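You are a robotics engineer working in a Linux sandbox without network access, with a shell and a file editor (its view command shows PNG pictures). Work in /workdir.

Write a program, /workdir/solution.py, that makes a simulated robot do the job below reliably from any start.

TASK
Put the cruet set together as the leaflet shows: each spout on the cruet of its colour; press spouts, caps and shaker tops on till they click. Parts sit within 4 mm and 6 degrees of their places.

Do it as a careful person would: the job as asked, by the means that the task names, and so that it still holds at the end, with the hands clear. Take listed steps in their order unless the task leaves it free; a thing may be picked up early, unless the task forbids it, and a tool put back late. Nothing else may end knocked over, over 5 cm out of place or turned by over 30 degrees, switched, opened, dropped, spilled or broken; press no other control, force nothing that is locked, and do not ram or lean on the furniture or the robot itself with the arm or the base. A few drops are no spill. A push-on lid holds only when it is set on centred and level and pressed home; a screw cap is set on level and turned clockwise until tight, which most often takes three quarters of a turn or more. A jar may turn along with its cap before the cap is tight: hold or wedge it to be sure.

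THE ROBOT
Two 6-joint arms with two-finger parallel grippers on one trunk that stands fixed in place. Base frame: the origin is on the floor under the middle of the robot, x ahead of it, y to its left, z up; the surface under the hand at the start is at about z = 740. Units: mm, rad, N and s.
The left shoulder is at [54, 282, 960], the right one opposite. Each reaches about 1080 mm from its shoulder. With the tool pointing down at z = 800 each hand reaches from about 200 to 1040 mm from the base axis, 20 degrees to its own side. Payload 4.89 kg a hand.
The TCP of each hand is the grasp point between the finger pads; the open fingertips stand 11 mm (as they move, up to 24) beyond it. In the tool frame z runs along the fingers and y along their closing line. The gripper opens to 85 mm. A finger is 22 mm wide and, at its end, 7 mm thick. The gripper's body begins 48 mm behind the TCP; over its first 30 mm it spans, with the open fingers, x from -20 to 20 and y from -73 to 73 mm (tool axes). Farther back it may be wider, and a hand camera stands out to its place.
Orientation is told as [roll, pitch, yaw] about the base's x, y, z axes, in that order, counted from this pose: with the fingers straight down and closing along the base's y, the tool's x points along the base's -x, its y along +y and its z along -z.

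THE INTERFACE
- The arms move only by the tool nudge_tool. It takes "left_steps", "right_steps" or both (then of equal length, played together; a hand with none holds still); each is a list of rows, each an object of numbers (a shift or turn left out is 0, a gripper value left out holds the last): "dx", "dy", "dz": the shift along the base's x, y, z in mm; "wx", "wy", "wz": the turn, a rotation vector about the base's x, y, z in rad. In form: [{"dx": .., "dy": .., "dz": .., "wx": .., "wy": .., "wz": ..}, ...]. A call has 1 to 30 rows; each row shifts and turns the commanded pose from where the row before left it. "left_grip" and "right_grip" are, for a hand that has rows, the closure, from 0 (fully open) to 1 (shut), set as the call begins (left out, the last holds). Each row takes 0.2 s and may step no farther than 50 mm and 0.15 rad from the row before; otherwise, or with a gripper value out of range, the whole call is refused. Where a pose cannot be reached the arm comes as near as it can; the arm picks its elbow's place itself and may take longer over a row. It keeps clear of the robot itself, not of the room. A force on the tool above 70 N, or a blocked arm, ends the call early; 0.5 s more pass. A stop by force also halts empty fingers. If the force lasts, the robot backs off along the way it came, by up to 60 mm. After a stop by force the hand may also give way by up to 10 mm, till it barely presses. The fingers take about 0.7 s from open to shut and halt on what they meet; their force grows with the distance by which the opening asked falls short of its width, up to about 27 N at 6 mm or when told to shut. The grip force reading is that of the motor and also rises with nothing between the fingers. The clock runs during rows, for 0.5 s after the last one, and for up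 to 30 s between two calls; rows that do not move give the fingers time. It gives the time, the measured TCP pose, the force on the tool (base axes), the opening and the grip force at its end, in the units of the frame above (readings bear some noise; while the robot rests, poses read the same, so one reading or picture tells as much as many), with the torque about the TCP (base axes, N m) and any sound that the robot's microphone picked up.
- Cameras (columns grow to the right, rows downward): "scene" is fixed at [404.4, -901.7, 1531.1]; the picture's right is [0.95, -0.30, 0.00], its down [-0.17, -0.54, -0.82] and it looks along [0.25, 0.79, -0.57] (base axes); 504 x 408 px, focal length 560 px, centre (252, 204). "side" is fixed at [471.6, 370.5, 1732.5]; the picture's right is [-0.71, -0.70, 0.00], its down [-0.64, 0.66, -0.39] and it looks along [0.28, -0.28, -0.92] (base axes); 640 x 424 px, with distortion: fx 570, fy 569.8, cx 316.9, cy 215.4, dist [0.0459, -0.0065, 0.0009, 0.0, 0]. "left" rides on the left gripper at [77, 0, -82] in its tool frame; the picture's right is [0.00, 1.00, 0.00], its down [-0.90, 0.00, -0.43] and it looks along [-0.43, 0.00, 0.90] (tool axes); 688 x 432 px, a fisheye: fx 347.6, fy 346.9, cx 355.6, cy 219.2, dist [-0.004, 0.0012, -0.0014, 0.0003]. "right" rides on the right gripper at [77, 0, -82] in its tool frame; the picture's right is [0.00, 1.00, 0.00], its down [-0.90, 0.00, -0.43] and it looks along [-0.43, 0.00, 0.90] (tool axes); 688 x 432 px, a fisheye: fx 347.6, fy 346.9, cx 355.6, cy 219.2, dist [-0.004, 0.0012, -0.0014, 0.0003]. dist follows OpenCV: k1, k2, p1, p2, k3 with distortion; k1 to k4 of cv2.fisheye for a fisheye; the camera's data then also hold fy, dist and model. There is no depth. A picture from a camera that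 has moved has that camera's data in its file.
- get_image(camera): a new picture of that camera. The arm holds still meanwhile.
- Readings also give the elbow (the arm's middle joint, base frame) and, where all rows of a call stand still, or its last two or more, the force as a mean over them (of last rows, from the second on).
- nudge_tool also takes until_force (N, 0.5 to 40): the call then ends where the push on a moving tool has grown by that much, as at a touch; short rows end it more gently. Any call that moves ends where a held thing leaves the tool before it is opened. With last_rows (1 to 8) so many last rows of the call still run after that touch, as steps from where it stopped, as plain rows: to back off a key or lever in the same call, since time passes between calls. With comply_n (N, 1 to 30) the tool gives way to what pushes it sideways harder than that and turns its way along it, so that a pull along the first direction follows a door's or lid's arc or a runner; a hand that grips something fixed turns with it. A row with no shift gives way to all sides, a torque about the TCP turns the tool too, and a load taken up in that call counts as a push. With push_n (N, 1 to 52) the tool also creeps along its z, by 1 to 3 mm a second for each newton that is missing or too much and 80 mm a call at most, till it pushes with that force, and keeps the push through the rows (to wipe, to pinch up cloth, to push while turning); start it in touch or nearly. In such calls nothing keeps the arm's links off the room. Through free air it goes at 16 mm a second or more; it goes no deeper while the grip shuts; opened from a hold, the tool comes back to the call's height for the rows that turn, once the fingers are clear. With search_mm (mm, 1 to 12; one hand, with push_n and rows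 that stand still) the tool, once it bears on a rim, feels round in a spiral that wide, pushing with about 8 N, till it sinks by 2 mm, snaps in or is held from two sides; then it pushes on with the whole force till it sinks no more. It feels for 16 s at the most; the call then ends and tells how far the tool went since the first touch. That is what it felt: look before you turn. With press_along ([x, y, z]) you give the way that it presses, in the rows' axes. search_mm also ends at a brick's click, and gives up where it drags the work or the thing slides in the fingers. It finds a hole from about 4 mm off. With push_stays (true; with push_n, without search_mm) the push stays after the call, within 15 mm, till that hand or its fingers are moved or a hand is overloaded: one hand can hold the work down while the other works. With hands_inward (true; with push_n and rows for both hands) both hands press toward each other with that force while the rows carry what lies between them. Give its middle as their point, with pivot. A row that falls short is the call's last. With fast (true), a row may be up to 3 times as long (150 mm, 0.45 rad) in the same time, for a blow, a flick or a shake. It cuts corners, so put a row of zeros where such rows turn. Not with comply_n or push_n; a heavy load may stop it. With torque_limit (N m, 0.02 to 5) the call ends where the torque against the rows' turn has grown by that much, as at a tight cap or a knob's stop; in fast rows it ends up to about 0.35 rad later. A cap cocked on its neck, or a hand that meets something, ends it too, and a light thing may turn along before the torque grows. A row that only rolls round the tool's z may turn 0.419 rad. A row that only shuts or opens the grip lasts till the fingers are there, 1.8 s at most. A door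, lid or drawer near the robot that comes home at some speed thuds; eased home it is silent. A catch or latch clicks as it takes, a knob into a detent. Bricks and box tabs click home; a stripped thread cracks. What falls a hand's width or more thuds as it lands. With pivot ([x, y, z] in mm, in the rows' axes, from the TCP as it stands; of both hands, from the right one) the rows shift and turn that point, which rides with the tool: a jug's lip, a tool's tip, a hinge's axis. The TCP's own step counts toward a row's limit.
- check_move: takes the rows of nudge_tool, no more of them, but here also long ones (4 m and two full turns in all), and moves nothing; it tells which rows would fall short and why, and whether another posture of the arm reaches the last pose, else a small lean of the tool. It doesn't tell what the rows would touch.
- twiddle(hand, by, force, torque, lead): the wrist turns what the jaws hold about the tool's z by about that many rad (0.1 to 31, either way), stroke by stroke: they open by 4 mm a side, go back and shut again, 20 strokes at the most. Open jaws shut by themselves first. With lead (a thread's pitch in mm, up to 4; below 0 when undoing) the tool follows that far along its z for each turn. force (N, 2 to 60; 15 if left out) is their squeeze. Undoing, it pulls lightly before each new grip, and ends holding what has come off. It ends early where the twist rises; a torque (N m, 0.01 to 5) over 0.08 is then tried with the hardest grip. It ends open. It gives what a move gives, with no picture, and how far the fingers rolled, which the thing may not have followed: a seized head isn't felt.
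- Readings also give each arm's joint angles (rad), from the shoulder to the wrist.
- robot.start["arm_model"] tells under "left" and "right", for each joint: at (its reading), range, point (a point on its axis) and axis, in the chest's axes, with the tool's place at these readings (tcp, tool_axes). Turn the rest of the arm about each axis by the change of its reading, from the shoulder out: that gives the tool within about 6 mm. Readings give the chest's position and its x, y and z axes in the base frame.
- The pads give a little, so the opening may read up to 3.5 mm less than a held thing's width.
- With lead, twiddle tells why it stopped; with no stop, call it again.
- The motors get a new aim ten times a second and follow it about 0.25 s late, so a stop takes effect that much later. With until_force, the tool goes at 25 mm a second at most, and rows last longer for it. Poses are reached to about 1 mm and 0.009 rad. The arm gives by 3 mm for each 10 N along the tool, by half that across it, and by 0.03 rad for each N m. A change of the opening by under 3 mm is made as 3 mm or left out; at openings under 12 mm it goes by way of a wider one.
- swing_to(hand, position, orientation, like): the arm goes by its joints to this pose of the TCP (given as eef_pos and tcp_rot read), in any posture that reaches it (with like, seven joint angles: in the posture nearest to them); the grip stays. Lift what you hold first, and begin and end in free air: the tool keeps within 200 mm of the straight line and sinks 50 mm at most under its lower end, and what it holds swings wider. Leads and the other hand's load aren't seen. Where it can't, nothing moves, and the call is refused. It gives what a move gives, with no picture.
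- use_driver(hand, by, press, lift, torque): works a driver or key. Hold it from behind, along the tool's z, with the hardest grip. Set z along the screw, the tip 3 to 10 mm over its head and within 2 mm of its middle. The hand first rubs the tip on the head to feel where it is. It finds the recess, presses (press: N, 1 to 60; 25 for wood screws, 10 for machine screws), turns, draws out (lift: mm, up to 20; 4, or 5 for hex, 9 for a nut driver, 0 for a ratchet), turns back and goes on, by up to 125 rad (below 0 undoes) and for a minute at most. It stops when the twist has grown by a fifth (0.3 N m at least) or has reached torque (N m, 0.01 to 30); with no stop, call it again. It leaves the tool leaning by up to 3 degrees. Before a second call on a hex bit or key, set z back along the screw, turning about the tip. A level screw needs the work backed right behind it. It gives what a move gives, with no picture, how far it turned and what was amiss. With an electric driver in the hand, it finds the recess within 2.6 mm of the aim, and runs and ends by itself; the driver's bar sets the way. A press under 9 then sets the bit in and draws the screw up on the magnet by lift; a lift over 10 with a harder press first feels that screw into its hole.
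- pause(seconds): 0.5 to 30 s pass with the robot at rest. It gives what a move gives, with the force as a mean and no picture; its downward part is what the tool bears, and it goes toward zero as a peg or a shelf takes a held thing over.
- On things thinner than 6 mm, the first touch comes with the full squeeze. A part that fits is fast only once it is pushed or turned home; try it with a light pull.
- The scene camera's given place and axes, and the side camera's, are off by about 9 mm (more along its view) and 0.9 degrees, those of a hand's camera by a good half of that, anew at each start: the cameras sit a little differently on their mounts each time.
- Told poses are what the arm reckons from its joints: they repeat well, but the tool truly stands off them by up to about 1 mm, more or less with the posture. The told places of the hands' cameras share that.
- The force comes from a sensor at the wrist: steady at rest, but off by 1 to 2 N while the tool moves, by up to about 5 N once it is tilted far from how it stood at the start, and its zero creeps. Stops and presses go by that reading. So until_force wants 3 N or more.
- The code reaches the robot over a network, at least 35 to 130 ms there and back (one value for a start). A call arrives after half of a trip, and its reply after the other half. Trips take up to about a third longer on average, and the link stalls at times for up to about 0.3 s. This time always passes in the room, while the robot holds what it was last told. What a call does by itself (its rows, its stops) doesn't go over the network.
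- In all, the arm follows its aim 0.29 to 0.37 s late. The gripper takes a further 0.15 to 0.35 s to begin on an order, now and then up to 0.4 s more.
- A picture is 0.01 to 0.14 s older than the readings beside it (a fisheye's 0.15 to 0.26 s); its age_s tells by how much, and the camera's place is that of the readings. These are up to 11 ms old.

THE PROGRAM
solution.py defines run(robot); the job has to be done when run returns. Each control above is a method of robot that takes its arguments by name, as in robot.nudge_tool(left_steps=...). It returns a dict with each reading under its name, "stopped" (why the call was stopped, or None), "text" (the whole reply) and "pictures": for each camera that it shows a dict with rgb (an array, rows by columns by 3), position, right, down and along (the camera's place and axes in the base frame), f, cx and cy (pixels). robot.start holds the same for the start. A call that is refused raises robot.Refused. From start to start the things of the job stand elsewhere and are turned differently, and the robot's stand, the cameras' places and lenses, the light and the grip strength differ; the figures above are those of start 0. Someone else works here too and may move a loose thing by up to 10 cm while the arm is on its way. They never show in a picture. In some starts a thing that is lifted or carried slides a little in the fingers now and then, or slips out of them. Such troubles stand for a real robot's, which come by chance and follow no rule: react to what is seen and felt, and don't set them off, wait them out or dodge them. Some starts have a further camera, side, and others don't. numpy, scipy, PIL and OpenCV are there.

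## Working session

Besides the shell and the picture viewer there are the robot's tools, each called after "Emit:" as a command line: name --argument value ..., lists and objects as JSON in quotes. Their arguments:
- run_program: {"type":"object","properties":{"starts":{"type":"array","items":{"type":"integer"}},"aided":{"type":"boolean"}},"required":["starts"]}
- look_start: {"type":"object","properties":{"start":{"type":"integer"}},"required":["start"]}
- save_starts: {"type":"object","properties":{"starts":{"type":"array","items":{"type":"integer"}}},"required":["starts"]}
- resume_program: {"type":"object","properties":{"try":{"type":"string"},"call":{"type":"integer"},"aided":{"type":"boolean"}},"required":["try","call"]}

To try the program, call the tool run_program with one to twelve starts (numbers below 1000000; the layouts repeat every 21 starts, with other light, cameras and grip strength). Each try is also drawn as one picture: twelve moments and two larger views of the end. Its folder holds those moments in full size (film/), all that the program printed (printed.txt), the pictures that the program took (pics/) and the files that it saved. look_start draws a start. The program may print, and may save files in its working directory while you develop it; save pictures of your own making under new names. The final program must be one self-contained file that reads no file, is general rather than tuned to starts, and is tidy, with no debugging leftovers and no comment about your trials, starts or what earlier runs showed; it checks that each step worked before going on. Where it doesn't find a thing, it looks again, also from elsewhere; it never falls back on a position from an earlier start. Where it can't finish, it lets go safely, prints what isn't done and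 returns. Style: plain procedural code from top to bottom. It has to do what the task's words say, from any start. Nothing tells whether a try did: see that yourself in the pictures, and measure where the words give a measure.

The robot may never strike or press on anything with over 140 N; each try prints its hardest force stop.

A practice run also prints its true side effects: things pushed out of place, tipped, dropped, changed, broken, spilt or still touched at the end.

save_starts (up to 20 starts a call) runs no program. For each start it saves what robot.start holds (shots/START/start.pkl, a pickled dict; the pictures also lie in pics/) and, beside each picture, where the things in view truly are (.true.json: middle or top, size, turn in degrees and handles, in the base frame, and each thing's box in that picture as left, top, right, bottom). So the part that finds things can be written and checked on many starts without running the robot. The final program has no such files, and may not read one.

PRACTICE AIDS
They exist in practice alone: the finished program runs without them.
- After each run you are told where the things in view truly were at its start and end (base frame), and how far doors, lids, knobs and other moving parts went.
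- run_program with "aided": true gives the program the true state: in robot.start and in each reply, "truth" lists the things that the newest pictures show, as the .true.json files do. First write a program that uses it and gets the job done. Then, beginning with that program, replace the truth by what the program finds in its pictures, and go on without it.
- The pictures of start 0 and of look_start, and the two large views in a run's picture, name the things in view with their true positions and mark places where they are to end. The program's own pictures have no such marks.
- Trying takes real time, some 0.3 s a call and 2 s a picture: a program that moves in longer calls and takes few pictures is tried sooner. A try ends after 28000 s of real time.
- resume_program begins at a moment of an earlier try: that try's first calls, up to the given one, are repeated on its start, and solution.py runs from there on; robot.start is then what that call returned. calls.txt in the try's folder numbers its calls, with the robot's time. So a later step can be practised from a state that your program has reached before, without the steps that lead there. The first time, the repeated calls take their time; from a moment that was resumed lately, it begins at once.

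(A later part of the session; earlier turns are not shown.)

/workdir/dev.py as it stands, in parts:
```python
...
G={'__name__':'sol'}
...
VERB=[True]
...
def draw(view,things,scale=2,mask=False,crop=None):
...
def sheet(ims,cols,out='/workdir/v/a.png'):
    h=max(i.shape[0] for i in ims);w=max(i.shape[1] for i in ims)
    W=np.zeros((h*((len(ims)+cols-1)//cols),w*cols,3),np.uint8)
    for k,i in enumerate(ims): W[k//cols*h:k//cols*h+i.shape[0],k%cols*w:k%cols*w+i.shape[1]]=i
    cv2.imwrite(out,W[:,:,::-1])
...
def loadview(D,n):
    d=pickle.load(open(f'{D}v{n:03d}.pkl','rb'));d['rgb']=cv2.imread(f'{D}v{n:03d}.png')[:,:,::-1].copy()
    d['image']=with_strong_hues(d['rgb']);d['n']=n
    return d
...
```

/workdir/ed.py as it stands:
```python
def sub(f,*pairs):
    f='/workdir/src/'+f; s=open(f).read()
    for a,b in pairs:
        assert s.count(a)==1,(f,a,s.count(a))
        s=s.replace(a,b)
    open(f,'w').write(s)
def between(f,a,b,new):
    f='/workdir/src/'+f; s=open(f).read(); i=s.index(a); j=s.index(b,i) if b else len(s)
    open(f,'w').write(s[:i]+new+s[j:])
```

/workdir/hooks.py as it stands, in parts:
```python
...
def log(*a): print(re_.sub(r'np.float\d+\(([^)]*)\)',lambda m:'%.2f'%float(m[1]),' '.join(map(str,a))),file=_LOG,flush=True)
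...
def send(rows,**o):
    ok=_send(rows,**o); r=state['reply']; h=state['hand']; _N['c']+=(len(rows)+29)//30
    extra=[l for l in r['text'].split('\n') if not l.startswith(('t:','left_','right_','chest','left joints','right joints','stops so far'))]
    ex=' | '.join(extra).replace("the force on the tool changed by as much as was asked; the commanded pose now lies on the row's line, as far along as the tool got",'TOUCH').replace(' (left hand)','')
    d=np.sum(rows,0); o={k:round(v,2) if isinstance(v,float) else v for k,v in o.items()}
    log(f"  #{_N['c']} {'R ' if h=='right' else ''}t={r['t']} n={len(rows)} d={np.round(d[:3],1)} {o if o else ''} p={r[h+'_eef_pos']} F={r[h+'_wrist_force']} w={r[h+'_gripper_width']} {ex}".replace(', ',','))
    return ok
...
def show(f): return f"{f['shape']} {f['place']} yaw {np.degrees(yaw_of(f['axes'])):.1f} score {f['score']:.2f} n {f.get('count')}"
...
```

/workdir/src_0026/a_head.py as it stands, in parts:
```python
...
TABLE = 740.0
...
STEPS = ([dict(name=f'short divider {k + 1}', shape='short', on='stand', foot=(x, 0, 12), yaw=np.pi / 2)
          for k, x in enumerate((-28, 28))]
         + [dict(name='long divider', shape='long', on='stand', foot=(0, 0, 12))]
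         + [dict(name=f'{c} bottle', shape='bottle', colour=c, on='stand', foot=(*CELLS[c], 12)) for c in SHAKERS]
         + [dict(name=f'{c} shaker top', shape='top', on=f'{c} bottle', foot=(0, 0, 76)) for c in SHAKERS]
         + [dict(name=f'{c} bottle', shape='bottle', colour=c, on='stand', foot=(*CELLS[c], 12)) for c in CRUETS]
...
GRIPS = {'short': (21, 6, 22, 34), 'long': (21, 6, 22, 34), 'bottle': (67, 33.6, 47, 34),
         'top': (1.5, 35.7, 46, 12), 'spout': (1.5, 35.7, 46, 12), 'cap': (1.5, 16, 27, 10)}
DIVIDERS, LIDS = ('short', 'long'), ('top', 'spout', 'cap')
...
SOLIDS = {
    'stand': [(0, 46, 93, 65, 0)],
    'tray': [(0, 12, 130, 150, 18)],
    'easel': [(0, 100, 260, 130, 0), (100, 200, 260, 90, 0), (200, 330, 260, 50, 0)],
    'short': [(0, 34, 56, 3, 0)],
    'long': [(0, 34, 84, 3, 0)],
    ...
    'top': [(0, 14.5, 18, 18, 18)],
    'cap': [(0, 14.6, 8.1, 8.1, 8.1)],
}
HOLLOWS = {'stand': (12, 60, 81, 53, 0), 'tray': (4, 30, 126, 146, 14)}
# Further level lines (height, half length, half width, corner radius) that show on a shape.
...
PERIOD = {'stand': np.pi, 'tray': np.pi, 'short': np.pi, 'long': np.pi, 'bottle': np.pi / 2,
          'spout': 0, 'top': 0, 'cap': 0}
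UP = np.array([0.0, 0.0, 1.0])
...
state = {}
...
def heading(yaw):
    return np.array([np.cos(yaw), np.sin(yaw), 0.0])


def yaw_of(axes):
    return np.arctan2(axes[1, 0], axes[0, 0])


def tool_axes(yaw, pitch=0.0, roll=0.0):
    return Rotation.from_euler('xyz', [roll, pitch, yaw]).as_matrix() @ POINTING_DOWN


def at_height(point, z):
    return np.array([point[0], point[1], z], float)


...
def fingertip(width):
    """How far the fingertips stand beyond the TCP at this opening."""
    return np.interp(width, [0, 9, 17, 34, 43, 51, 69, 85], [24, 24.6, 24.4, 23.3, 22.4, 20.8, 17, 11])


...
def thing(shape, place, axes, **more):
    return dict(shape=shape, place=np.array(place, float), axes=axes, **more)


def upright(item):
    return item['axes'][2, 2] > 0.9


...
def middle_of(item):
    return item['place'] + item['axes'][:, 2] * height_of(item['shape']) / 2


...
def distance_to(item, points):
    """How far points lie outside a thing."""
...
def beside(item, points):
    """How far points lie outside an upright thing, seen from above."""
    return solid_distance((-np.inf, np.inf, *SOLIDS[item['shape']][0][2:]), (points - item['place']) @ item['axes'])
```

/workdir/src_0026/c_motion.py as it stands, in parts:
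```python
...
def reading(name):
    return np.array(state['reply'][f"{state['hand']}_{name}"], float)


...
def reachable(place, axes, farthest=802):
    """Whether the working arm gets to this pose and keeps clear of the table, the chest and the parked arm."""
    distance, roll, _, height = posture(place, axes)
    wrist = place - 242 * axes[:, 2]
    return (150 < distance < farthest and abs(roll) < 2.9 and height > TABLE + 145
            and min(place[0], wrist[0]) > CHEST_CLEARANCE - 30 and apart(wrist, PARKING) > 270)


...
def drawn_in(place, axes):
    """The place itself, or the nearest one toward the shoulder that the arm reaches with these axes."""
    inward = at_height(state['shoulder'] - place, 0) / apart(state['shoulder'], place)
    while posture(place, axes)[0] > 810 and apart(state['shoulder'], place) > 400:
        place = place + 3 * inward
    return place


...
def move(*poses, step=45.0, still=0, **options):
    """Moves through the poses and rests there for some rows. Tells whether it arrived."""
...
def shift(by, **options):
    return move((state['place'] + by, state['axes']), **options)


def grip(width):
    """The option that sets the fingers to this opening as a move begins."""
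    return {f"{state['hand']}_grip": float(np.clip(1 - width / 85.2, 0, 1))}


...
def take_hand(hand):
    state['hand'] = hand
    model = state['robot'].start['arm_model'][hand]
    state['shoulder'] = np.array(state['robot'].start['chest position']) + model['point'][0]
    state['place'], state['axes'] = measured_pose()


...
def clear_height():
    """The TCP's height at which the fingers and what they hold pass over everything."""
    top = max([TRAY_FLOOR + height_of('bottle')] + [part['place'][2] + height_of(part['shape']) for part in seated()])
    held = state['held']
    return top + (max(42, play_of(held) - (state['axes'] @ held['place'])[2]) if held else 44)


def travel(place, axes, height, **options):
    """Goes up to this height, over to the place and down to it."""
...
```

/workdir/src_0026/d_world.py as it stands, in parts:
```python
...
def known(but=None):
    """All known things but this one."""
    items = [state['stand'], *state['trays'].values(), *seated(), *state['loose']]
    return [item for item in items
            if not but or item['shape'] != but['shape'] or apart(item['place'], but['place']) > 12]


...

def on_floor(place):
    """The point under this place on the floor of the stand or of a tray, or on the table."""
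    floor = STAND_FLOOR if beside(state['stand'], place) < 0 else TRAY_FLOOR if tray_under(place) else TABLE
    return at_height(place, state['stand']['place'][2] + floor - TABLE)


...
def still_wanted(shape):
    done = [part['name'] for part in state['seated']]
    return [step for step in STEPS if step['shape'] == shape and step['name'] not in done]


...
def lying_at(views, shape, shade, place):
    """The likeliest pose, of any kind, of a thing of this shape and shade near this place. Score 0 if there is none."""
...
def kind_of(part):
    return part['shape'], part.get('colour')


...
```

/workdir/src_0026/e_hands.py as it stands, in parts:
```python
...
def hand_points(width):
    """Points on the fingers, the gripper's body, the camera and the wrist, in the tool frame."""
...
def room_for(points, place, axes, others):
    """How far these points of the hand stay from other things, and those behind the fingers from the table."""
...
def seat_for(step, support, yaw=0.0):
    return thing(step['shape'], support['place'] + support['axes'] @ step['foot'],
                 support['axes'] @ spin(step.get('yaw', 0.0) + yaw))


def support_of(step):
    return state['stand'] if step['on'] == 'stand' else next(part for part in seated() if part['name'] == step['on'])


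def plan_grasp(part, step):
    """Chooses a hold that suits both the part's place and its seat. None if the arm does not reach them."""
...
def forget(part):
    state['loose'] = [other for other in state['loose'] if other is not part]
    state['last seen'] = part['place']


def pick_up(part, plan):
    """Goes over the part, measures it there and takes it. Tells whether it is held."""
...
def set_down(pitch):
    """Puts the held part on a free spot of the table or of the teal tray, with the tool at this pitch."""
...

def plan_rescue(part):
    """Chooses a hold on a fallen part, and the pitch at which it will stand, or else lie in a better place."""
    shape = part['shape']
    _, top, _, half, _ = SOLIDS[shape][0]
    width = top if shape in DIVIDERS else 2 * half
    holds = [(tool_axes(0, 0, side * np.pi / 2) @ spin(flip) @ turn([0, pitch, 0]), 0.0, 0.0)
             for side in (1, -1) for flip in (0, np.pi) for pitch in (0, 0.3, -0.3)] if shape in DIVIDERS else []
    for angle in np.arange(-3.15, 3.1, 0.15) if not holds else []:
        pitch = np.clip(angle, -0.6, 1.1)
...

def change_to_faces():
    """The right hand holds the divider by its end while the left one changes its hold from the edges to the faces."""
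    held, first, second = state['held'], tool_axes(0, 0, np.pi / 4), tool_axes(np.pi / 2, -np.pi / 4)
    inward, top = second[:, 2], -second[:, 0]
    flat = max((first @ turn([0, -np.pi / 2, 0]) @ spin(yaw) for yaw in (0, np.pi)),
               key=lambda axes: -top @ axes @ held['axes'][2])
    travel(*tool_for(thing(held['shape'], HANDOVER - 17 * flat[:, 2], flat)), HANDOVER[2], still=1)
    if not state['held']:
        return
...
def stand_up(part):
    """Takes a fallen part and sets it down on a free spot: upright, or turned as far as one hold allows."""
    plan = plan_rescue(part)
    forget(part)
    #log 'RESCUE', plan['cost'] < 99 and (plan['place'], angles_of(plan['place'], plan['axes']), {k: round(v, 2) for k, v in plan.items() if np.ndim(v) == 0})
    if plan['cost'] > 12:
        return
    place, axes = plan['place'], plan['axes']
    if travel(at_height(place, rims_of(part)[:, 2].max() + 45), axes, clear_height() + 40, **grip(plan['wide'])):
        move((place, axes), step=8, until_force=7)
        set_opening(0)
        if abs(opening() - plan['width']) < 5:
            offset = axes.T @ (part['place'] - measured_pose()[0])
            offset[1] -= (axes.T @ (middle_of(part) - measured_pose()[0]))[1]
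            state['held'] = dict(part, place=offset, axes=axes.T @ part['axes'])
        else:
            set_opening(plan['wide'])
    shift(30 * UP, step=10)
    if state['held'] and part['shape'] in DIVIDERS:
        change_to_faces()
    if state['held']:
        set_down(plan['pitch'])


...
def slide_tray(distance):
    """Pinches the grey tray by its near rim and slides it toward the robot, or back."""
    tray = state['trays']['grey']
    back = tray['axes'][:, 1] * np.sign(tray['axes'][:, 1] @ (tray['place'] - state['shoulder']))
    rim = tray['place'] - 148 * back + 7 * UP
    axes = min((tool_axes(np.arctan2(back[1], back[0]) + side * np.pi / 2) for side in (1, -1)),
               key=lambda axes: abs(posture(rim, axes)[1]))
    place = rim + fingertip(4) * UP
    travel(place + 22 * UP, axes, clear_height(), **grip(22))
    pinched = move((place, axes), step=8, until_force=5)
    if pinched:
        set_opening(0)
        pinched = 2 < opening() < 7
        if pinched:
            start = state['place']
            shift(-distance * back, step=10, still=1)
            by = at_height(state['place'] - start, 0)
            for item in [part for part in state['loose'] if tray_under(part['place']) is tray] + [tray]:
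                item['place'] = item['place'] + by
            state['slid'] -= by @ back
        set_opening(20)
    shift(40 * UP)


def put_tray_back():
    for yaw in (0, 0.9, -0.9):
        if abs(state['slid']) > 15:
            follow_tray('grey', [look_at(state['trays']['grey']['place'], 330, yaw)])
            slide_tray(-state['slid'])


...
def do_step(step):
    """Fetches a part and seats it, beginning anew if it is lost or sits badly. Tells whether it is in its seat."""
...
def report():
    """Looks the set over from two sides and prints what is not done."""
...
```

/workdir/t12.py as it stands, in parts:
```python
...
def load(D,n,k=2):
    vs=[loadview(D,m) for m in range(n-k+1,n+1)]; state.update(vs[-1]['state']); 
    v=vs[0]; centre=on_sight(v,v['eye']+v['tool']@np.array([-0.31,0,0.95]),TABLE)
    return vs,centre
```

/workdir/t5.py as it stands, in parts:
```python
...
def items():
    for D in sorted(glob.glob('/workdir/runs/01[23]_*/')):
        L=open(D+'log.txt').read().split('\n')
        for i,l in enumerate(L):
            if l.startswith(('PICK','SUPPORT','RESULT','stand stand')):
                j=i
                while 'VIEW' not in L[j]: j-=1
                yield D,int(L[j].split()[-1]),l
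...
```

```bash
cd /workdir && cat > e1.py <<'E'
from ed import *
sub('a_head.py',("    'cap': [(0, 14.6, 8.1, 8.1, 8.1)],\n}","    'cap': [(0, 14.6, 8.1, 8.1, 8.1)],\n    'clip': [(0, 10, 6, 8.5, 0)],\n}"))
between('e_hands.py','def plan_rescue(part):','def change_to_faces():','''def holds_on(part):
    """The holds to try on a fallen part: the tool's axes, the point held, the pitch for setting it down and a cost."""
    shape, axes = part['shape'], part['axes']
    if shape in DIVIDERS:
        across = heading(yaw_of(axes) + np.pi / 2)
        frame = np.c_[axes[:, 0], across, np.cross(axes[:, 0], across)]
        return [(frame @ tool_axes(yaw, pitch), middle_of(part) + along * axes[:, 0], 0.0, abs(along) / 20 + abs(pitch))
                for along in (0, 10, -10, 20, -20) for yaw in (0, np.pi) for pitch in (0, 0.3, -0.3)]
    holds, middle = [], part['place'] + 0.6 * SOLIDS[shape][0][1] * axes[:, 2]
    for angle in np.arange(-3.15, 3.1, 0.15):
        pitch = np.clip(angle, -0.6, 1.1)
        stands = abs(angle - pitch) < (0.45 if shape in LIDS else 0.15)
        pitch = pitch if stands else angle - np.sign(angle) * np.pi / 2
        cost = 0.5 * pitch ** 2 + (2 * abs(angle - pitch) if stands else 4)
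        if -0.61 < pitch < 1.11:
            holds += [(axes @ tool_axes(twist, angle), middle, pitch, cost)
                      for twist in np.arange(0, 2 * np.pi - 0.01, PERIOD[shape] or np.pi / 12)]
    return holds


def plan_rescue(part, ignored=()):
    """Chooses a hold on a fallen part, and the pitch at which it will stand, or else lie in a better place."""
    shape = part['shape']
    _, top, _, half, _ = SOLIDS[shape][0]
    others = [other for other in known(part) if all(other is not each for each in ignored)] + clips() + [state['easel']]
    best = dict(cost=np.inf, room=-np.inf)
    for axes, middle, pitch, cost in holds_on(part):
        width = np.abs(axes[:, 1] @ part['axes']) @ [0, 2 * half, top] if shape in DIVIDERS else 2 * half
        tips = middle + (6 if shape in LIDS else 10) * axes[:, 2]
        too_low = max(0, on_floor(middle)[2] + 0.5 + np.abs(axes[2, :2]) @ [11.5, width / 2 + 8] - tips[2])
        place = tips - (fingertip(width) + too_low / max(0.3, -axes[2, 2])) * axes[:, 2]
        cost += 4 * (1 + axes[2, 2]) + 30 * axes[2, 1] ** 2
        if axes[2, 2] < -0.35 and cost < best['cost'] and reachable(place, axes) and reachable(place + 50 * UP, axes):
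            for wide in (width + 20, width + 10):
                room = room_for(hand_points(wide), place, axes, others)
                total = cost + max(0, 3 - room) ** 2 / 4 + 5 / (wide - width)
                if total < best['cost']:
                    best = dict(place=place, axes=axes, pitch=pitch, width=width, wide=wide, room=room, cost=total)
    return best


def make_room(part, plan):
    """Sets a loose part aside that keeps the fingers from a fallen one. Tells whether there was one."""
    movable = [other for other in state['loose'] if upright(other)]
    free = plan_rescue(part, movable)
    if free['cost'] + 1.5 < plan['cost']:
        points = hand_points(free['wide'])
        other = min(movable, key=lambda other: room_for(points, free['place'], free['axes'], [other]))
        hold = plan_grasp(other, dict(still_wanted(other['shape'])[0], on='stand', foot=(0, 0, 100)))
        #log 'ASIDE', show(other), hold
        if hold and pick_up(other, hold):
            set_down(hold['pitch'])
        return bool(hold)
    return False


''')
sub('e_hands.py',("""    plan = plan_rescue(part)
    forget(part)
    #log""","""    plan = plan_rescue(part)
    if plan['room'] < 0.5 and make_room(part, plan):
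        return
    forget(part)
    #log"""),
("""    back = tray['axes'][:, 1] * np.sign(tray['axes'][:, 1] @ (tray['place'] - state['shoulder']))
    rim =""","""    back = back_of(tray)
    rim ="""),
("""    back = tray['axes'][:, 1] * np.sign(tray['axes'][:, 1] @ (tray['place'] - state['shoulder']))
    dividers =""","""    back = back_of(tray)
    dividers ="""))
sub('d_world.py',("def on_floor(place):",'''def back_of(tray):
    return tray['axes'][:, 1] * np.sign(tray['axes'][:, 1] @ (tray['place'] - state['shoulder']))


def clips():
    """The clips on the grey tray in which the dividers stand at first."""
    return [thing('clip', tray['place'] + x * tray['axes'][:, 0] + y * back_of(tray) + 4 * UP, tray['axes'])
            for name, tray in state['trays'].items() if name == 'grey' for x in (-46, 46) for y in (0, 55, 110)]


def on_floor(place):'''))
E
python3 e1.py && cat > t21.py <<'E'
from dev import *
import sys
ims=[]
for D,n in (('/workdir/runs/026_start81/',19),('/workdir/runs/026_start81/',20),('/workdir/runs/025_start67/',12),('/workdir/runs/025_start76/',12)):
    v=loadview(D,n); state.update(v['state'])
    G['PERIOD']['clip']=0
    ims.append(draw(v,clips(),2,crop=(clips()[1]['place'],150)))
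sheet(ims,2)
v=loadview('/workdir/runs/026_start81/',21); state.update(v['state'])
near=[loadview('/workdir/runs/026_start81/',k) for k in (19,20,21)]
VERB[0]=False
part=lying_at(near,'short',state['shades']['short',None],np.array([933.38, 267.43, 752.79]))
state['loose'].append(part)
print(plan_rescue(part)); print(plan_rescue(part,state['loose']))
E
python3 t21.py
```

```text
{'place': array([933.51, 267.55, 767.94]), 'axes': array([[-0.75, -0.66, -0.01],
       [-0.66,  0.75, -0.01],
       [ 0.01,  0.  , -1.  ]]), 'pitch': 0.0, 'width': np.float64(33.9189152833992), 'wide': np.float64(43.9189152833992), 'room': np.float64(-2.664578208944077), 'cost': np.float64(8.522091984716969)}
{'place': array([933.51, 267.55, 767.94]), 'axes': array([[-0.75, -0.66, -0.01],
       [-0.66,  0.75, -0.01],
       [ 0.01,  0.  , -1.  ]]), 'pitch': 0.0, 'width': np.float64(33.9189152833992), 'wide': np.float64(53.9189152833992), 'room': np.float64(3.243344836276721), 'cost': np.float64(0.2502304134059483)}
```

View /workdir/v/a.png

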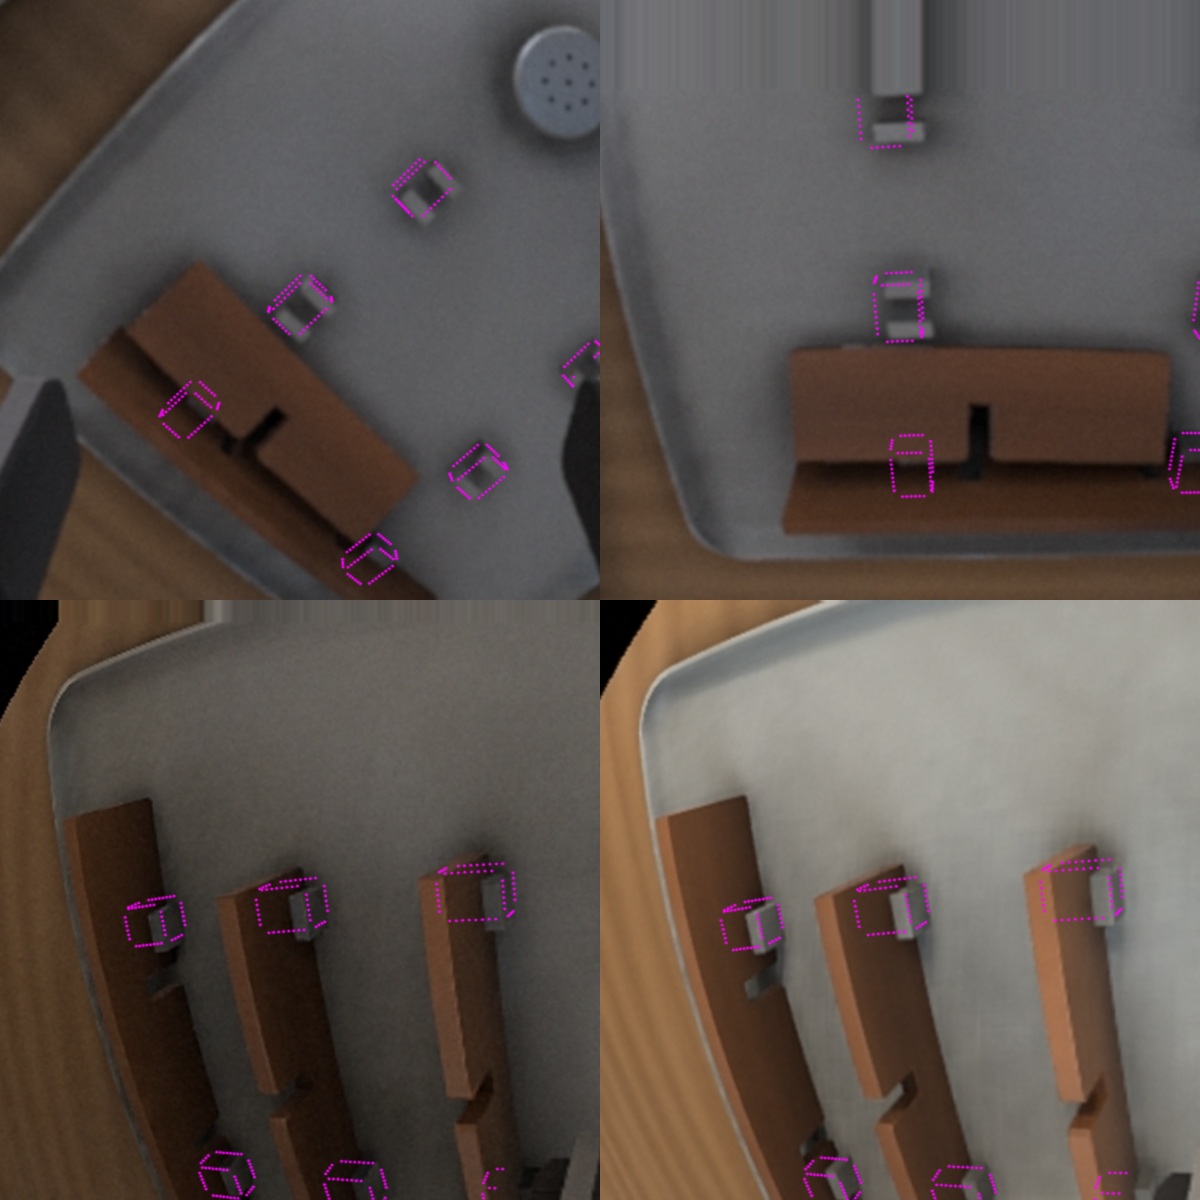

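```bash
cd /workdir && cat > e2.py <<'E'
from ed import *
sub('a_head.py',("'clip': [(0, 10, 6, 8.5, 0)]","'clip': [(0, 10, 6.5, 8.5, 0)]"))
sub('d_world.py',("for x in (-46, 46) for y","for x in (-45, 45) for y"))
between('e_hands.py','def make_room(part, plan):','def change_to_faces():','''def drag_clear(part, axes):
    """Presses lightly on a flat divider and drags it away from the wall that it lies beside."""
    middle, across = middle_of(part), heading(yaw_of(part['axes']) + np.pi / 2)
    way = max((across, -across), key=lambda way: min(
        distance_to(other, middle + np.outer(np.arange(15, 32), way)).min() for other in known(part)))
    place = middle + 3 * UP - fingertip(0) * axes[:, 2]
    #log 'DRAG', way
    travel(place + 15 * UP, axes, clear_height(), **grip(0))
    if not move((place - 8 * UP, axes), step=4, until_force=4):
        shift(15 * way, step=3, push_n=4)
    shift(30 * UP)


def make_room(part, plan):
    """Sets aside a loose part that keeps the fingers from a fallen one, or drags that clear. Tells whether it tried."""
    movable = [other for other in state['loose'] if upright(other)]
    free = plan_rescue(part, movable)
    if free['cost'] + 1.5 < plan['cost']:
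        points = hand_points(free['wide'])
        other = min(movable, key=lambda other: room_for(points, free['place'], free['axes'], [other]))
        hold = plan_grasp(other, dict(still_wanted(other['shape'])[0], on='stand', foot=(0, 0, 100)))
        #log 'ASIDE', show(other), hold
        if hold and pick_up(other, hold):
            set_down(hold['pitch'])
        return bool(hold)
    if part['shape'] in DIVIDERS and plan['cost'] < np.inf and state['searches'] % 3:
        drag_clear(part, plan['axes'])
        return True
    return False


''')
sub('e_hands.py',("""    if plan['room'] < 0.5 and make_room(part, plan):
        return
    forget(part)
""","""    cramped = plan['room'] < 0 and make_room(part, plan)
    forget(part)
"""),("    if plan['cost'] > 12:\n","    if cramped or plan['cost'] > 12:\n"))
E
python3 e2.py && cat > exp8.py <<'E'

def restore(path):
    d=_pk.load(open(path,'rb')); state.update(d['state'])
def run(robot):
    state.update(robot=robot,reply=robot.start)
    restore('/workdir/runs/026_start81/v017.pkl'); take_hand('left')
    state['last seen']=at_height(reading('eef_pos'),TABLE)
    for step in STEPS[1:3]:
        if not do_step(step): log('FAILED',step['name'])
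    put_tray_back(); report()
E
sed -n 50,54p runs/026_start81/calls.txt; python3 build.py hooks.py exp8.py; cat build.py; grep -n "=====" src/*.py
```

```text
50 93.7 s nudge_tool
51 95.3 s nudge_tool
52 97.0 s pause
53 99.5 s nudge_tool
54 99.6 s get_image
import sys,glob,re
def source(dev):
    out=[];skip=False
    for f in sorted(glob.glob('/workdir/src/*.py')):
        for l in open(f):
            t=l.strip(); ind=l[:len(l)-len(l.lstrip())]
            if t=='#if dev': skip=not dev
            elif t=='#endif': skip=False
            elif skip: pass
            elif t.startswith('#log-truth '): out+=[f'{ind}logtruth({t[11:]})\n']*dev
            elif t.startswith('#log-search '): out+=[f'{ind}logsearch({t[12:]})\n']*dev
            elif t.startswith('#log '): out+=[f'{ind}log({t[5:]})\n']*dev
            else: out.append(l)
    return ''.join(out)
if __name__=='__main__':
    src=source(len(sys.argv)>1)
    for f in sys.argv[1:]: src+=open('/workdir/'+f).read()
    open('/workdir/solution.py','w').write(src.rstrip('\n')+'\n')
    compile(src,'s','exec')
src/e_hands.py:643:        #log '=====', step['name']
src/e_hands.py:668:    #log '=====', 'end'
```

Emit:
resume_program --try "026_start81" --call 52 --aided true

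```text
start 81: the program ran to its end; ended at 304 s after 93 calls; force stops 0; side effects: none; picture: runs/027_start81/film.png
truly, at the start (base frame, mm): marble cruet stand middle [761.0, 98.0, 763.0], turned -59.0 degrees; short divider middle [972.0, 266.0, 761.0], turned -136.0 degrees; short divider middle [1010.0, 227.0, 761.0], turned -136.0 degrees; long divider middle [1049.0, 187.0, 761.0], turned -136.0 degrees; brown soy cruet middle [727.0, -129.0, 788.0], turned -136.0 degrees; blue vinegar cruet middle [670.0, -185.0, 788.0], turned -136.0 degrees; yellow patis cruet middle [613.0, -240.0, 788.0], turned -136.0 degrees; red ketchup cruet middle [671.0, -71.0, 788.0], turned -136.0 degrees; square salt shaker middle [614.0, -127.0, 788.0], turned -136.0 degrees; square pepper shaker middle [557.0, -183.0, 788.0], turned -136.0 degrees; brown cruet spout middle [520.0, -72.0, 760.0], turned -136.0 degrees; white spout cap middle [950.0, 396.0, 752.0], turned -136.0 degrees; blue cruet spout middle [603.0, 9.0, 760.0], turned -136.0 degrees; white spout cap middle [914.0, 361.0, 752.0], turned -136.0 degrees; yellow cruet spout middle [485.0, -141.0, 760.0], turned 168.0 degrees; white spout cap middle [879.0, 326.0, 752.0], turned -136.0 degrees
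truly, at the end (base frame, mm): marble cruet stand middle [761.0, 98.0, 763.0], turned -59.0 degrees; short divider middle [775.0, 73.0, 769.0], turned -149.0 degrees; short divider middle [746.0, 121.0, 769.0], turned -149.0 degrees; long divider middle [761.0, 97.0, 769.0], turned -59.0 degrees; brown soy cruet middle [727.0, -129.0, 788.0], turned -136.0 degrees; blue vinegar cruet middle [670.0, -185.0, 788.0], turned -136.0 degrees; yellow patis cruet middle [613.0, -240.0, 788.0], turned -136.0 degrees; red ketchup cruet middle [671.0, -71.0, 788.0], turned -136.0 degrees; square salt shaker middle [614.0, -127.0, 788.0], turned -136.0 degrees; square pepper shaker middle [557.0, -183.0, 788.0], turned -136.0 degrees; brown cruet spout middle [520.0, -72.0, 760.0], turned -136.0 degrees; white spout cap middle [955.0, 389.0, 752.0], turned -138.0 degrees; blue cruet spout middle [603.0, 9.0, 760.0], turned -136.0 degrees; white spout cap middle [917.0, 355.0, 752.0], turned -138.0 degrees; yellow cruet spout middle [485.0, -141.0, 760.0], turned 168.0 degrees; white spout cap middle [878.0, 323.0, 752.0], turned -138.0 degrees
Not done: black bottle, white bottle, black shaker top, white shaker top, brown bottle, blue bottle, yellow bottle, red bottle, brown spout, blue spout, yellow spout, red spout, brown spout cap, blue spout cap, yellow spout cap, red spout cap.
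```

```bash
cd /workdir && grep -v "fallen?\|^LOOSE None \(cap\|top\)\|VIEW\|^TRAY" runs/027_start81/log.txt | cut -c1-170 | head -90
```

```text
  #1 t=99.5 n=9 d=[-8.4  0.7 61.6] {'left_grip': 0.0} p=[841.4,224.8,953.3] F=[0.0,0.4,-0.8] w=85.3 
  #3 t=102.6 n=11 d=[39.2 31.7 -4.6] {'left_grip': 0.0} p=[880.8,256.1,948.4] F=[-0.3,0.1,0.5] w=85.3 
LOOSE None long [969.86 264.59 744.02] yaw 43.1 score 0.33 n 276 tilt 0 [ 0.35 -0.22 -0.33]
  #5 t=113.1 n=10 d=[  3.1  25.1 -72.5] {'left_grip': 0.0} p=[883.9,281.5,875.5] F=[0.4,-0.1,0.2] w=85.3 
  #7 t=116.2 n=11 d=[42.2 -5.7  0.3] {'left_grip': 0.0} p=[925.8,275.5,876.0] F=[0.1,-0.3,-0.3] w=85.3 
  #9 t=120.3 n=16 d=[ -0.2 -17.3   0. ] {'left_grip': 0.0} p=[926.3,259.4,875.7] F=[0.4,0.6,-0.5] w=85.3 
FALLEN short [923.71 278.81 745.57] yaw 41.6 score 0.41 n 437 -> ('short [922.65 279.05 747.08] yaw 41.4 score 0.43 n 676', 'middle', array([933.23, 267.2 , 753.14]), 'ti
SURVEYED [850.5 223.7 740. ] [('short divide', [933.0, 268.0, 753.0], 70)]
ASIDE long [969.86 264.59 744.02] yaw 43.1 score 0.33 n 276 {'yaw': 3.14, 'pitch': 0.15, 'along': 0, 'turn': 0.00, 'cost': 3.07}
  #12 t=130.5 n=31 d=[  7.   39.7 -50. ] {'left_grip': 0.74} p=[933.9,298.6,825.3] F=[0.6,-0.6,0.1] w=21.6 
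PICK long [968.92 266.4  744.02] yaw 43.2 score 0.22 n 178 [-0.94  1.81  0.  ]
  #14 t=132.3 n=4 d=[ 32.7 -34.7 -13.7]  p=[966.7,263.9,812.1] F=[-0.2,0.3,-0.1] w=21.6 
  #15 t=134.1 n=5 d=[ -0.3   0.  -21.2] {'until_force': 8} p=[966.7,263.8,790.7] F=[0.3,0.1,-0.1] w=21.6 
  #16 t=135.4 n=1 d=[0. 0. 0.] {'left_grip': 1.0} p=[966.6,263.8,790.8] F=[0.6,0.3,-0.1] w=5.9 
  #17 t=136.7 n=3 d=[ 0.  0. 14.]  p=[966.5,264.1,804.5] F=[0.6,-0.4,-1.6] w=5.9 
SETDOWN 10.1 [637.07  92.47 786.8 ] [ 0.    0.15 -1.05] (587.83, -0.69, -0.35, 1037.58)
  #18 t=141.4 n=17 d=[-329.2 -171.4    7. ]  p=[637.1,91.4,811.4] F=[0.3,0.4,-0.4] w=5.9 
  #19 t=143.6 n=8 d=[  0.   0. -37.] {'until_force': 6} p=[637.1,91.5,786.3] F=[0.3,-0.1,0.4] w=5.9 stopped in row 8: TOUCH
  #20 t=144.9 n=1 d=[0. 0. 0.] {'left_grip': 0.84} p=[637.1,91.6,786.3] F=[0.5,0.2,-0.2] w=14.0 
  #21 t=146.8 n=6 d=[ 0.  0. 48.]  p=[637.1,91.8,834.2] F=[0.5,0.1,-1.1] w=14.0 
RESCUE (array([933.4 , 267.35, 768.  ]), array([-0.  ,  0.02,  0.72]), {'pitch': 0.0, 'width': 33.90, 'wide': 43.90, 'room': -2.40, 'cost': 7.79})
  #22 t=149.9 n=12 d=[278.2 191.5 126. ] {'left_grip': 0.0} p=[915.2,282.9,960.5] F=[-0.4,0.0,-0.6] w=85.3 
  #24 t=153.0 n=11 d=[-52.5  26.9  -4.7] {'left_grip': 0.0} p=[862.5,309.9,955.2] F=[0.2,-0.5,-0.1] w=85.3 
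LOOSE None long [635.34  95.47 740.02] yaw 120.0 score 0.22 n 178 tilt 0 [ 0.35 -0.22 -0.33]
  #26 t=176.1 n=7 d=[ 21.5 -27.6 -79.4] {'left_grip': 0.0} p=[884.2,282.1,876.0] F=[0.5,0.4,0.1] w=85.3 
  #28 t=179.1 n=11 d=[39.1 -4.9  0. ] {'left_grip': 0.0} p=[923.9,277.6,875.6] F=[-0.1,-0.6,-0.4] w=85.3 
  #30 t=183.2 n=16 d=[ -0.7 -17.7   0.2] {'left_grip': 0.0} p=[922.8,260.0,875.6] F=[0.6,0.4,-0.5] w=85.3 
FALLEN short [920.87 281.48 744.92] yaw 39.3 score 0.32 n 377 -> ('short [921.16 282.14 746.47] yaw 39.0 score 0.36 n 677', 'middle', array([931.85, 268.94, 746.98]), 'ti
SURVEYED [922.65 279.05 747.08] [('short divide', [932.0, 269.0, 747.0], 90)]
RESCUE (array([939.64, 275.24, 767.81]), array([0.  , 0.  , 0.68]), {'pitch': 0.0, 'width': 34.16, 'wide': 54.16, 'room': 4.35, 'cost': 0.75})
  #32 t=187.7 n=7 d=[ 16.8  15.3 -80.2] {'left_grip': 0.36} p=[939.1,274.6,796.1] F=[0.0,-0.1,0.1] w=54.0 
  #33 t=189.6 n=4 d=[  0.    0.  -27.7] {'until_force': 7} p=[939.1,274.5,767.5] F=[0.1,0.1,-0.2] w=54.0 
  #34 t=191.5 n=1 d=[0. 0. 0.] {'left_grip': 1.0} p=[939.1,274.5,767.6] F=[-0.2,0.3,0.1] w=34.0 
  #35 t=193.1 n=4 d=[ 0.  0. 30.]  p=[939.1,274.7,797.3] F=[0.3,0.3,-0.9] w=34.0 
  #36 t=197.8 n=20 d=[-489.  -254.2  330.3]  p=[449.3,20.3,1128.2] F=[0.5,-1.0,-0.6] w=34.0 
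  #37 R t=200.9 n=12 d=[129.8 479.    0.7] {'right_grip': 0.47} p=[449.1,-80.2,1200.7] F=[-1.6,0.5,-1.2] w=45.1 
  #38 R t=203.8 n=5 d=[  0.   38.9 -38.9] {'until_force': 10} p=[449.7,-42.1,1161.6] F=[-2.3,0.0,-0.7] w=45.1 
  #39 R t=205.6 n=1 d=[0. 0. 0.] {'right_grip': 1.0} p=[449.8,-42.0,1161.1] F=[-1.5,-0.1,-1.0] w=5.9 
  #40 t=206.9 n=1 d=[0. 0. 0.] {'left_grip': 0.35} p=[449.5,20.8,1128.4] F=[0.4,-1.5,0.0] w=54.8 
  #41 t=208.0 n=2 d=[ 0.5 39.3 51.7]  p=[449.8,59.4,1179.5] F=[0.3,-1.6,0.0] w=54.8 
  #42 R t=211.1 n=12 d=[0. 0. 0.]  p=[449.9,-42.0,1161.2] F=[-2.4,1.2,-1.9] w=5.9 
  #43 t=214.1 n=5 d=[  0.2 -39.2 -39.4] {'until_force': 10,'left_grip': 0.59} p=[450.4,20.4,1140.5] F=[0.1,-0.7,0.5] w=34.8 
  #44 t=215.6 n=1 d=[0. 0. 0.] {'left_grip': 1.0} p=[450.2,20.4,1140.5] F=[-0.6,-0.6,0.3] w=5.9 
  #45 R t=216.9 n=1 d=[0. 0. 0.] {'right_grip': 0.65} p=[449.3,-41.8,1161.3] F=[-2.1,1.4,-1.2] w=30.0 
  #46 R t=218.0 n=2 d=[  0.  -42.4  42.4]  p=[449.5,-83.7,1204.2] F=[-2.0,1.0,-1.9] w=30.0 
  #47 R t=221.8 n=15 d=[-130.  -475.6   -3.7]  p=[319.0,-559.5,1201.7] F=[-0.3,1.0,0.9] w=30.0 
SETDOWN 3.7 [868.64 117.13 785.42] [ 0.    0.   -1.05] (756.16, -0.84, -0.20, 1027.42)
  #48 t=229.1 n=25 d=[ 418.2   96.7 -330.1]  p=[868.7,117.3,810.5] F=[0.5,0.2,-0.2] w=5.9 
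  #49 t=231.2 n=8 d=[  0.   0. -37.] {'until_force': 6} p=[869.0,117.0,786.0] F=[-0.1,0.0,0.6] w=5.9 stopped in row 7: TOUCH
  #50 t=232.6 n=1 d=[0. 0. 0.] {'left_grip': 0.84} p=[868.2,117.2,786.3] F=[0.4,0.0,-0.5] w=14.0 
  #51 t=234.5 n=6 d=[ 0.  0. 48.]  p=[868.1,117.2,834.4] F=[-0.2,-0.1,-0.4] w=14.0 
PLAN {'yaw': 0.00, 'pitch': 0, 'along': 0, 'turn': 3.14, 'cost': 0.72}
  #52 t=236.8 n=8 d=[-43.1 -25.  -13.8] {'left_grip': 0.74} p=[825.3,92.5,820.5] F=[0.0,-0.3,-0.2] w=21.9 
PICK short [867.89 117.02 740.02] yaw -60.1 score 0.26 n 151 [-0.76 -0.11  0.  ]
  #54 t=238.8 n=5 d=[ 42.6  24.7 -14. ]  p=[867.3,117.4,806.0] F=[-0.1,-0.3,-0.3] w=21.9 
  #55 t=240.5 n=5 d=[  0.4  -0.2 -20.7] {'until_force': 8} p=[868.2,117.1,785.5] F=[0.0,0.1,0.1] w=21.9 
  #56 t=242.2 n=1 d=[0. 0. 0.] {'left_grip': 1.0} p=[868.2,117.1,785.6] F=[-0.1,-0.2,0.3] w=5.9 
  #57 t=243.7 n=3 d=[ 0.  0. 14.]  p=[868.5,117.0,800.3] F=[0.5,0.2,-0.9] w=5.9 
  #58 t=248.0 n=18 d=[-105.7   13.8   46.2]  p=[762.6,130.9,845.9] F=[0.9,0.1,-0.3] w=5.9 
HELD 0.41 n 81 [-0.74  0.06  0.19] yaw -0.36
  #60 t=249.7 n=4 d=[-14.8  -8.8  -0.4]  p=[747.9,122.3,845.8] F=[0.8,0.3,-0.5] w=5.9 
stand stand [760.58  97.5  740.02] yaw 120.7 score 0.44 n 563 [-0.61 -0.13  0.  ]
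  #62 t=251.6 n=5 d=[-0.8 -0.3 -9.2]  p=[746.8,122.7,836.8] F=[0.1,-0.2,0.3] w=5.9 
  #63 t=255.0 n=13 d=[  0.1  -0.4 -44.2] {'until_force': 4} p=[746.8,121.6,797.6] F=[0.3,0.1,0.9] w=5.9 stopped in row 13: TOUCH
TOUCH short divider 2 0.2 [-0.22 -0.36  0.19]
   TRUTH short divider [746.0, 121.0, 769.0] -149.0 tilt 0 off [ 0.11 -0.07  0.2 ]
  #64 t=256.3 n=1 d=[0. 0. 0.] {'left_grip': 0.84} p=[746.8,121.5,797.5] F=[0.0,-0.3,0.0] w=14.0 
  #65 t=258.2 n=6 d=[ 0.  0. 48.]  p=[746.8,121.3,845.6] F=[0.5,-0.3,-0.8] w=14.0 
RESULT short [745.46 120.74 752.02] yaw 30.6 score 0.38 n 192 [-0.81 -0.83  0.  ]
PLAN {'yaw': 3.14, 'pitch': 0, 'along': 0, 'turn': 0.00, 'cost': 0.47}
  #67 t=262.9 n=19 d=[-154.8  -50.9  -25.2] {'left_grip': 0.74} p=[592.7,71.5,820.6] F=[0.0,0.5,0.2] w=21.9 
PICK long [635.63  94.7  740.02] yaw 119.4 score 0.38 n 186 [ 0.29 -0.77  0.  ]
  #69 t=264.9 n=5 d=[ 43.2  23.6 -14.1]  p=[635.9,94.4,805.9] F=[-0.5,-0.4,-0.2] w=21.9 
  #70 t=266.6 n=5 d=[ -0.2   0.2 -20.7] {'until_force': 8} p=[635.9,94.5,785.7] F=[-0.2,0.0,0.4] w=21.9 
  #71 t=268.2 n=1 d=[0. 0. 0.] {'left_grip': 1.0} p=[635.9,94.5,785.8] F=[0.1,0.2,0.2] w=5.9 
  #72 t=269.5 n=3 d=[ 0.  0. 14.]  p=[635.9,94.5,799.8] F=[0.3,-0.3,-1.2] w=5.9 
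  #73 t=272.6 n=12 d=[142.6 -26.9  46.4]  p=[777.9,68.4,846.2] F=[-0.1,0.2,0.1] w=5.9 
HELD 0.40 n 108 [ 0.31 -0.05 -0.09] yaw -0.53
  #75 t=274.3 n=4 d=[-17.2  28.8  -0.1]  p=[761.1,96.3,846.4] F=[0.5,-0.1,-0.1] w=5.9 
stand stand [760.85  97.63 740.02] yaw 120.7 score 0.51 n 413 [0.27 0.13 0.  ]
  #77 t=276.2 n=5 d=[ 0.1  0.5 -9.3]  p=[761.3,97.5,836.6] F=[0.1,0.0,0.0] w=5.9 
  #78 t=279.6 n=13 d=[ -0.1  -0.3 -43.8] {'until_force': 4} p=[761.5,97.3,798.2] F=[-0.1,0.0,0.3] w=5.9 stopped in row 13: TOUCH
TOUCH long divider 0.3 [0.37 0.22 0.31]
   TRUTH marble cruet stand [761.0, 98.0, 763.0] -59.0 tilt 0 off [ 0.24 -0.18  6.33]
   TRUTH long divider [761.0, 97.0, 769.0] -59.0 tilt 0 off [-0.61 -0.69  0.33]
  #79 t=280.9 n=1 d=[0. 0. 0.] {'left_grip': 0.84} p=[761.5,97.3,798.2] F=[-0.1,0.0,0.2] w=14.0 
  #80 t=282.8 n=6 d=[ 0.  0. 48.]  p=[761.1,97.2,846.2] F=[0.0,-0.4,-0.9] w=14.0 
RESULT long [761.22  97.45 752.02] yaw 120.8 score 0.52 n 260 [ 0.37 -0.18  0.  ]
  #82 t=286.3 n=13 d=[132.9 250.  126.5] {'left_grip': 0.0} p=[894.4,347.3,971.8] F=[0.1,-0.4,0.1] w=85.3 
  #84 t=289.0 n=8 d=[-100.6  106.5 -178.9] {'left_grip': 0.74} p=[793.3,454.3,793.8] F=[0.0,-0.1,0.2] w=21.6 
```

```bash
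cd /workdir && cat > exp9.py <<'E'

# practice harness: opens the fingers on the way to the seat at the first try of some steps
_pick=pick_up; _DROPPED=set(); _R={}
def pick_up(part,plan):
    ok=_pick(part,plan); step=state['cur']
    if ok and step['name'] not in _DROPPED and step['name'] in DROPS and kind_of(part)==kind_of(step):
        _DROPPED.add(step['name'])
        rng=_R.setdefault('r',np.random.default_rng(int(abs(state['stand']['place'][0])*10)))
        h=clear_height(); f=rng.uniform(*DROPS[step['name']]); seat=seat_for(step,support_of(step))
        way=at_height(seat['place']-state['place'],0)
        goal=state['place']+max(f,0)*way
        travel(drawn_in(at_height(goal,h),state['axes']),state['axes'],h)
        held=state['held']; state['held']=None; p=reading('eef_pos')
        shift(way*0.15,step=12,**grip(GRIPS[step['shape']][1]+8)); send([np.zeros(6)]*3)
        state['last seen']=at_height(reading('eef_pos')+0.1*way,TABLE); log('DROP',round(f,2),p)
        return False
    return ok
_do=do_step
def do_step(step):
    state['cur']=step
    if step['name'] not in ONLY: return True
    if step['on']!='stand' and step['on'] not in [p['name'] for p in state['seated']]: return True
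    ok=_do(step)
    if not ok: log('FAILED',step['name'])
    return ok
DROPS={'short divider 1':(-0.2,0.3),'short divider 2':(-0.2,0.6),'long divider':(-0.2,0.4)}
ONLY=list(DROPS)
def report(): print([p['name'] for p in state['seated']])
E
python3 build.py hooks.py exp9.py; cat drops.py; nproc
```

```text
import sys,re
# drops.py RUN START [step] : what happened after each injected drop
L=open(f'/workdir/runs/{sys.argv[1]}_start{sys.argv[2]}/log.txt').read().split('\n')
def tidy(l):
    l=re.sub(r'array\(|\)|np\.\w+\(|\'','',l); l=re.sub(r'(\d+\.\d\d)\d+',r'\1',l); l=re.sub(r'(\d\d\d)\.\d*',r'\1',l)
    return re.sub(r'\s+',' ',l).replace('[ ','[').replace(' ]',']').replace(', ',',')
on=False;name='';view='';loose=[];n=0
for l in L:
    if l.startswith('====='): name=l[6:]; on=False; n=0; shape=[v for k,v in {'short':'short','long':'long','cap':'cap','top':'top','spout':'spout','bottle':'bottle','end':'end'}.items() if k in name][0]
    if len(sys.argv)>3 and name not in sys.argv[3:]: continue
    if l.startswith(('DROP','LOST')) and not on: on=True; print('==',name,tidy(l)); continue
    if not on: continue
    m=re.match(r'  #(\d+) VIEW (\d+)',l)
    if m: view=f'v{m[2]}#{m[1]}'
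    if l.startswith('LOOSE') and f' {shape} [' in l and (shape not in('bottle','spout') or l.split()[1] in name): loose.append(tidy(re.sub(r' n \d+| yaw \S+| \[[^\[]*$','',l[6:]).replace('None ','').replace(shape+' ','')))
    elif l.startswith('SURVEYED'):
        n+=1
        if n<=(12 if len(sys.argv)>3 else 4): print(' ',view,[x for x in loose if not x.endswith('tilt 0') or len(loose)==1] or f'{len(loose)} upright','truth',tidy(l[l.index(']')+1:])[:110])
        loose=[]
    elif l.startswith(('FALLEN','RESCUE','SETDOWN','FAILED','LOST','TOUCH','PICK')) and n<=(12 if len(sys.argv)>3 else 4): print('  ',tidy(re.sub(r'\(np.float64.*|\(\d.*\)$','',l) if l.startswith('SETDOWN') else l)[:190 if l.startswith(('RES','FALL')) else 70])
    elif 'stopped' in l and 'TOUCH' not in l or 'thud' in l or 'reach' in l: print('  !',tidy(l)[:200])
2
```

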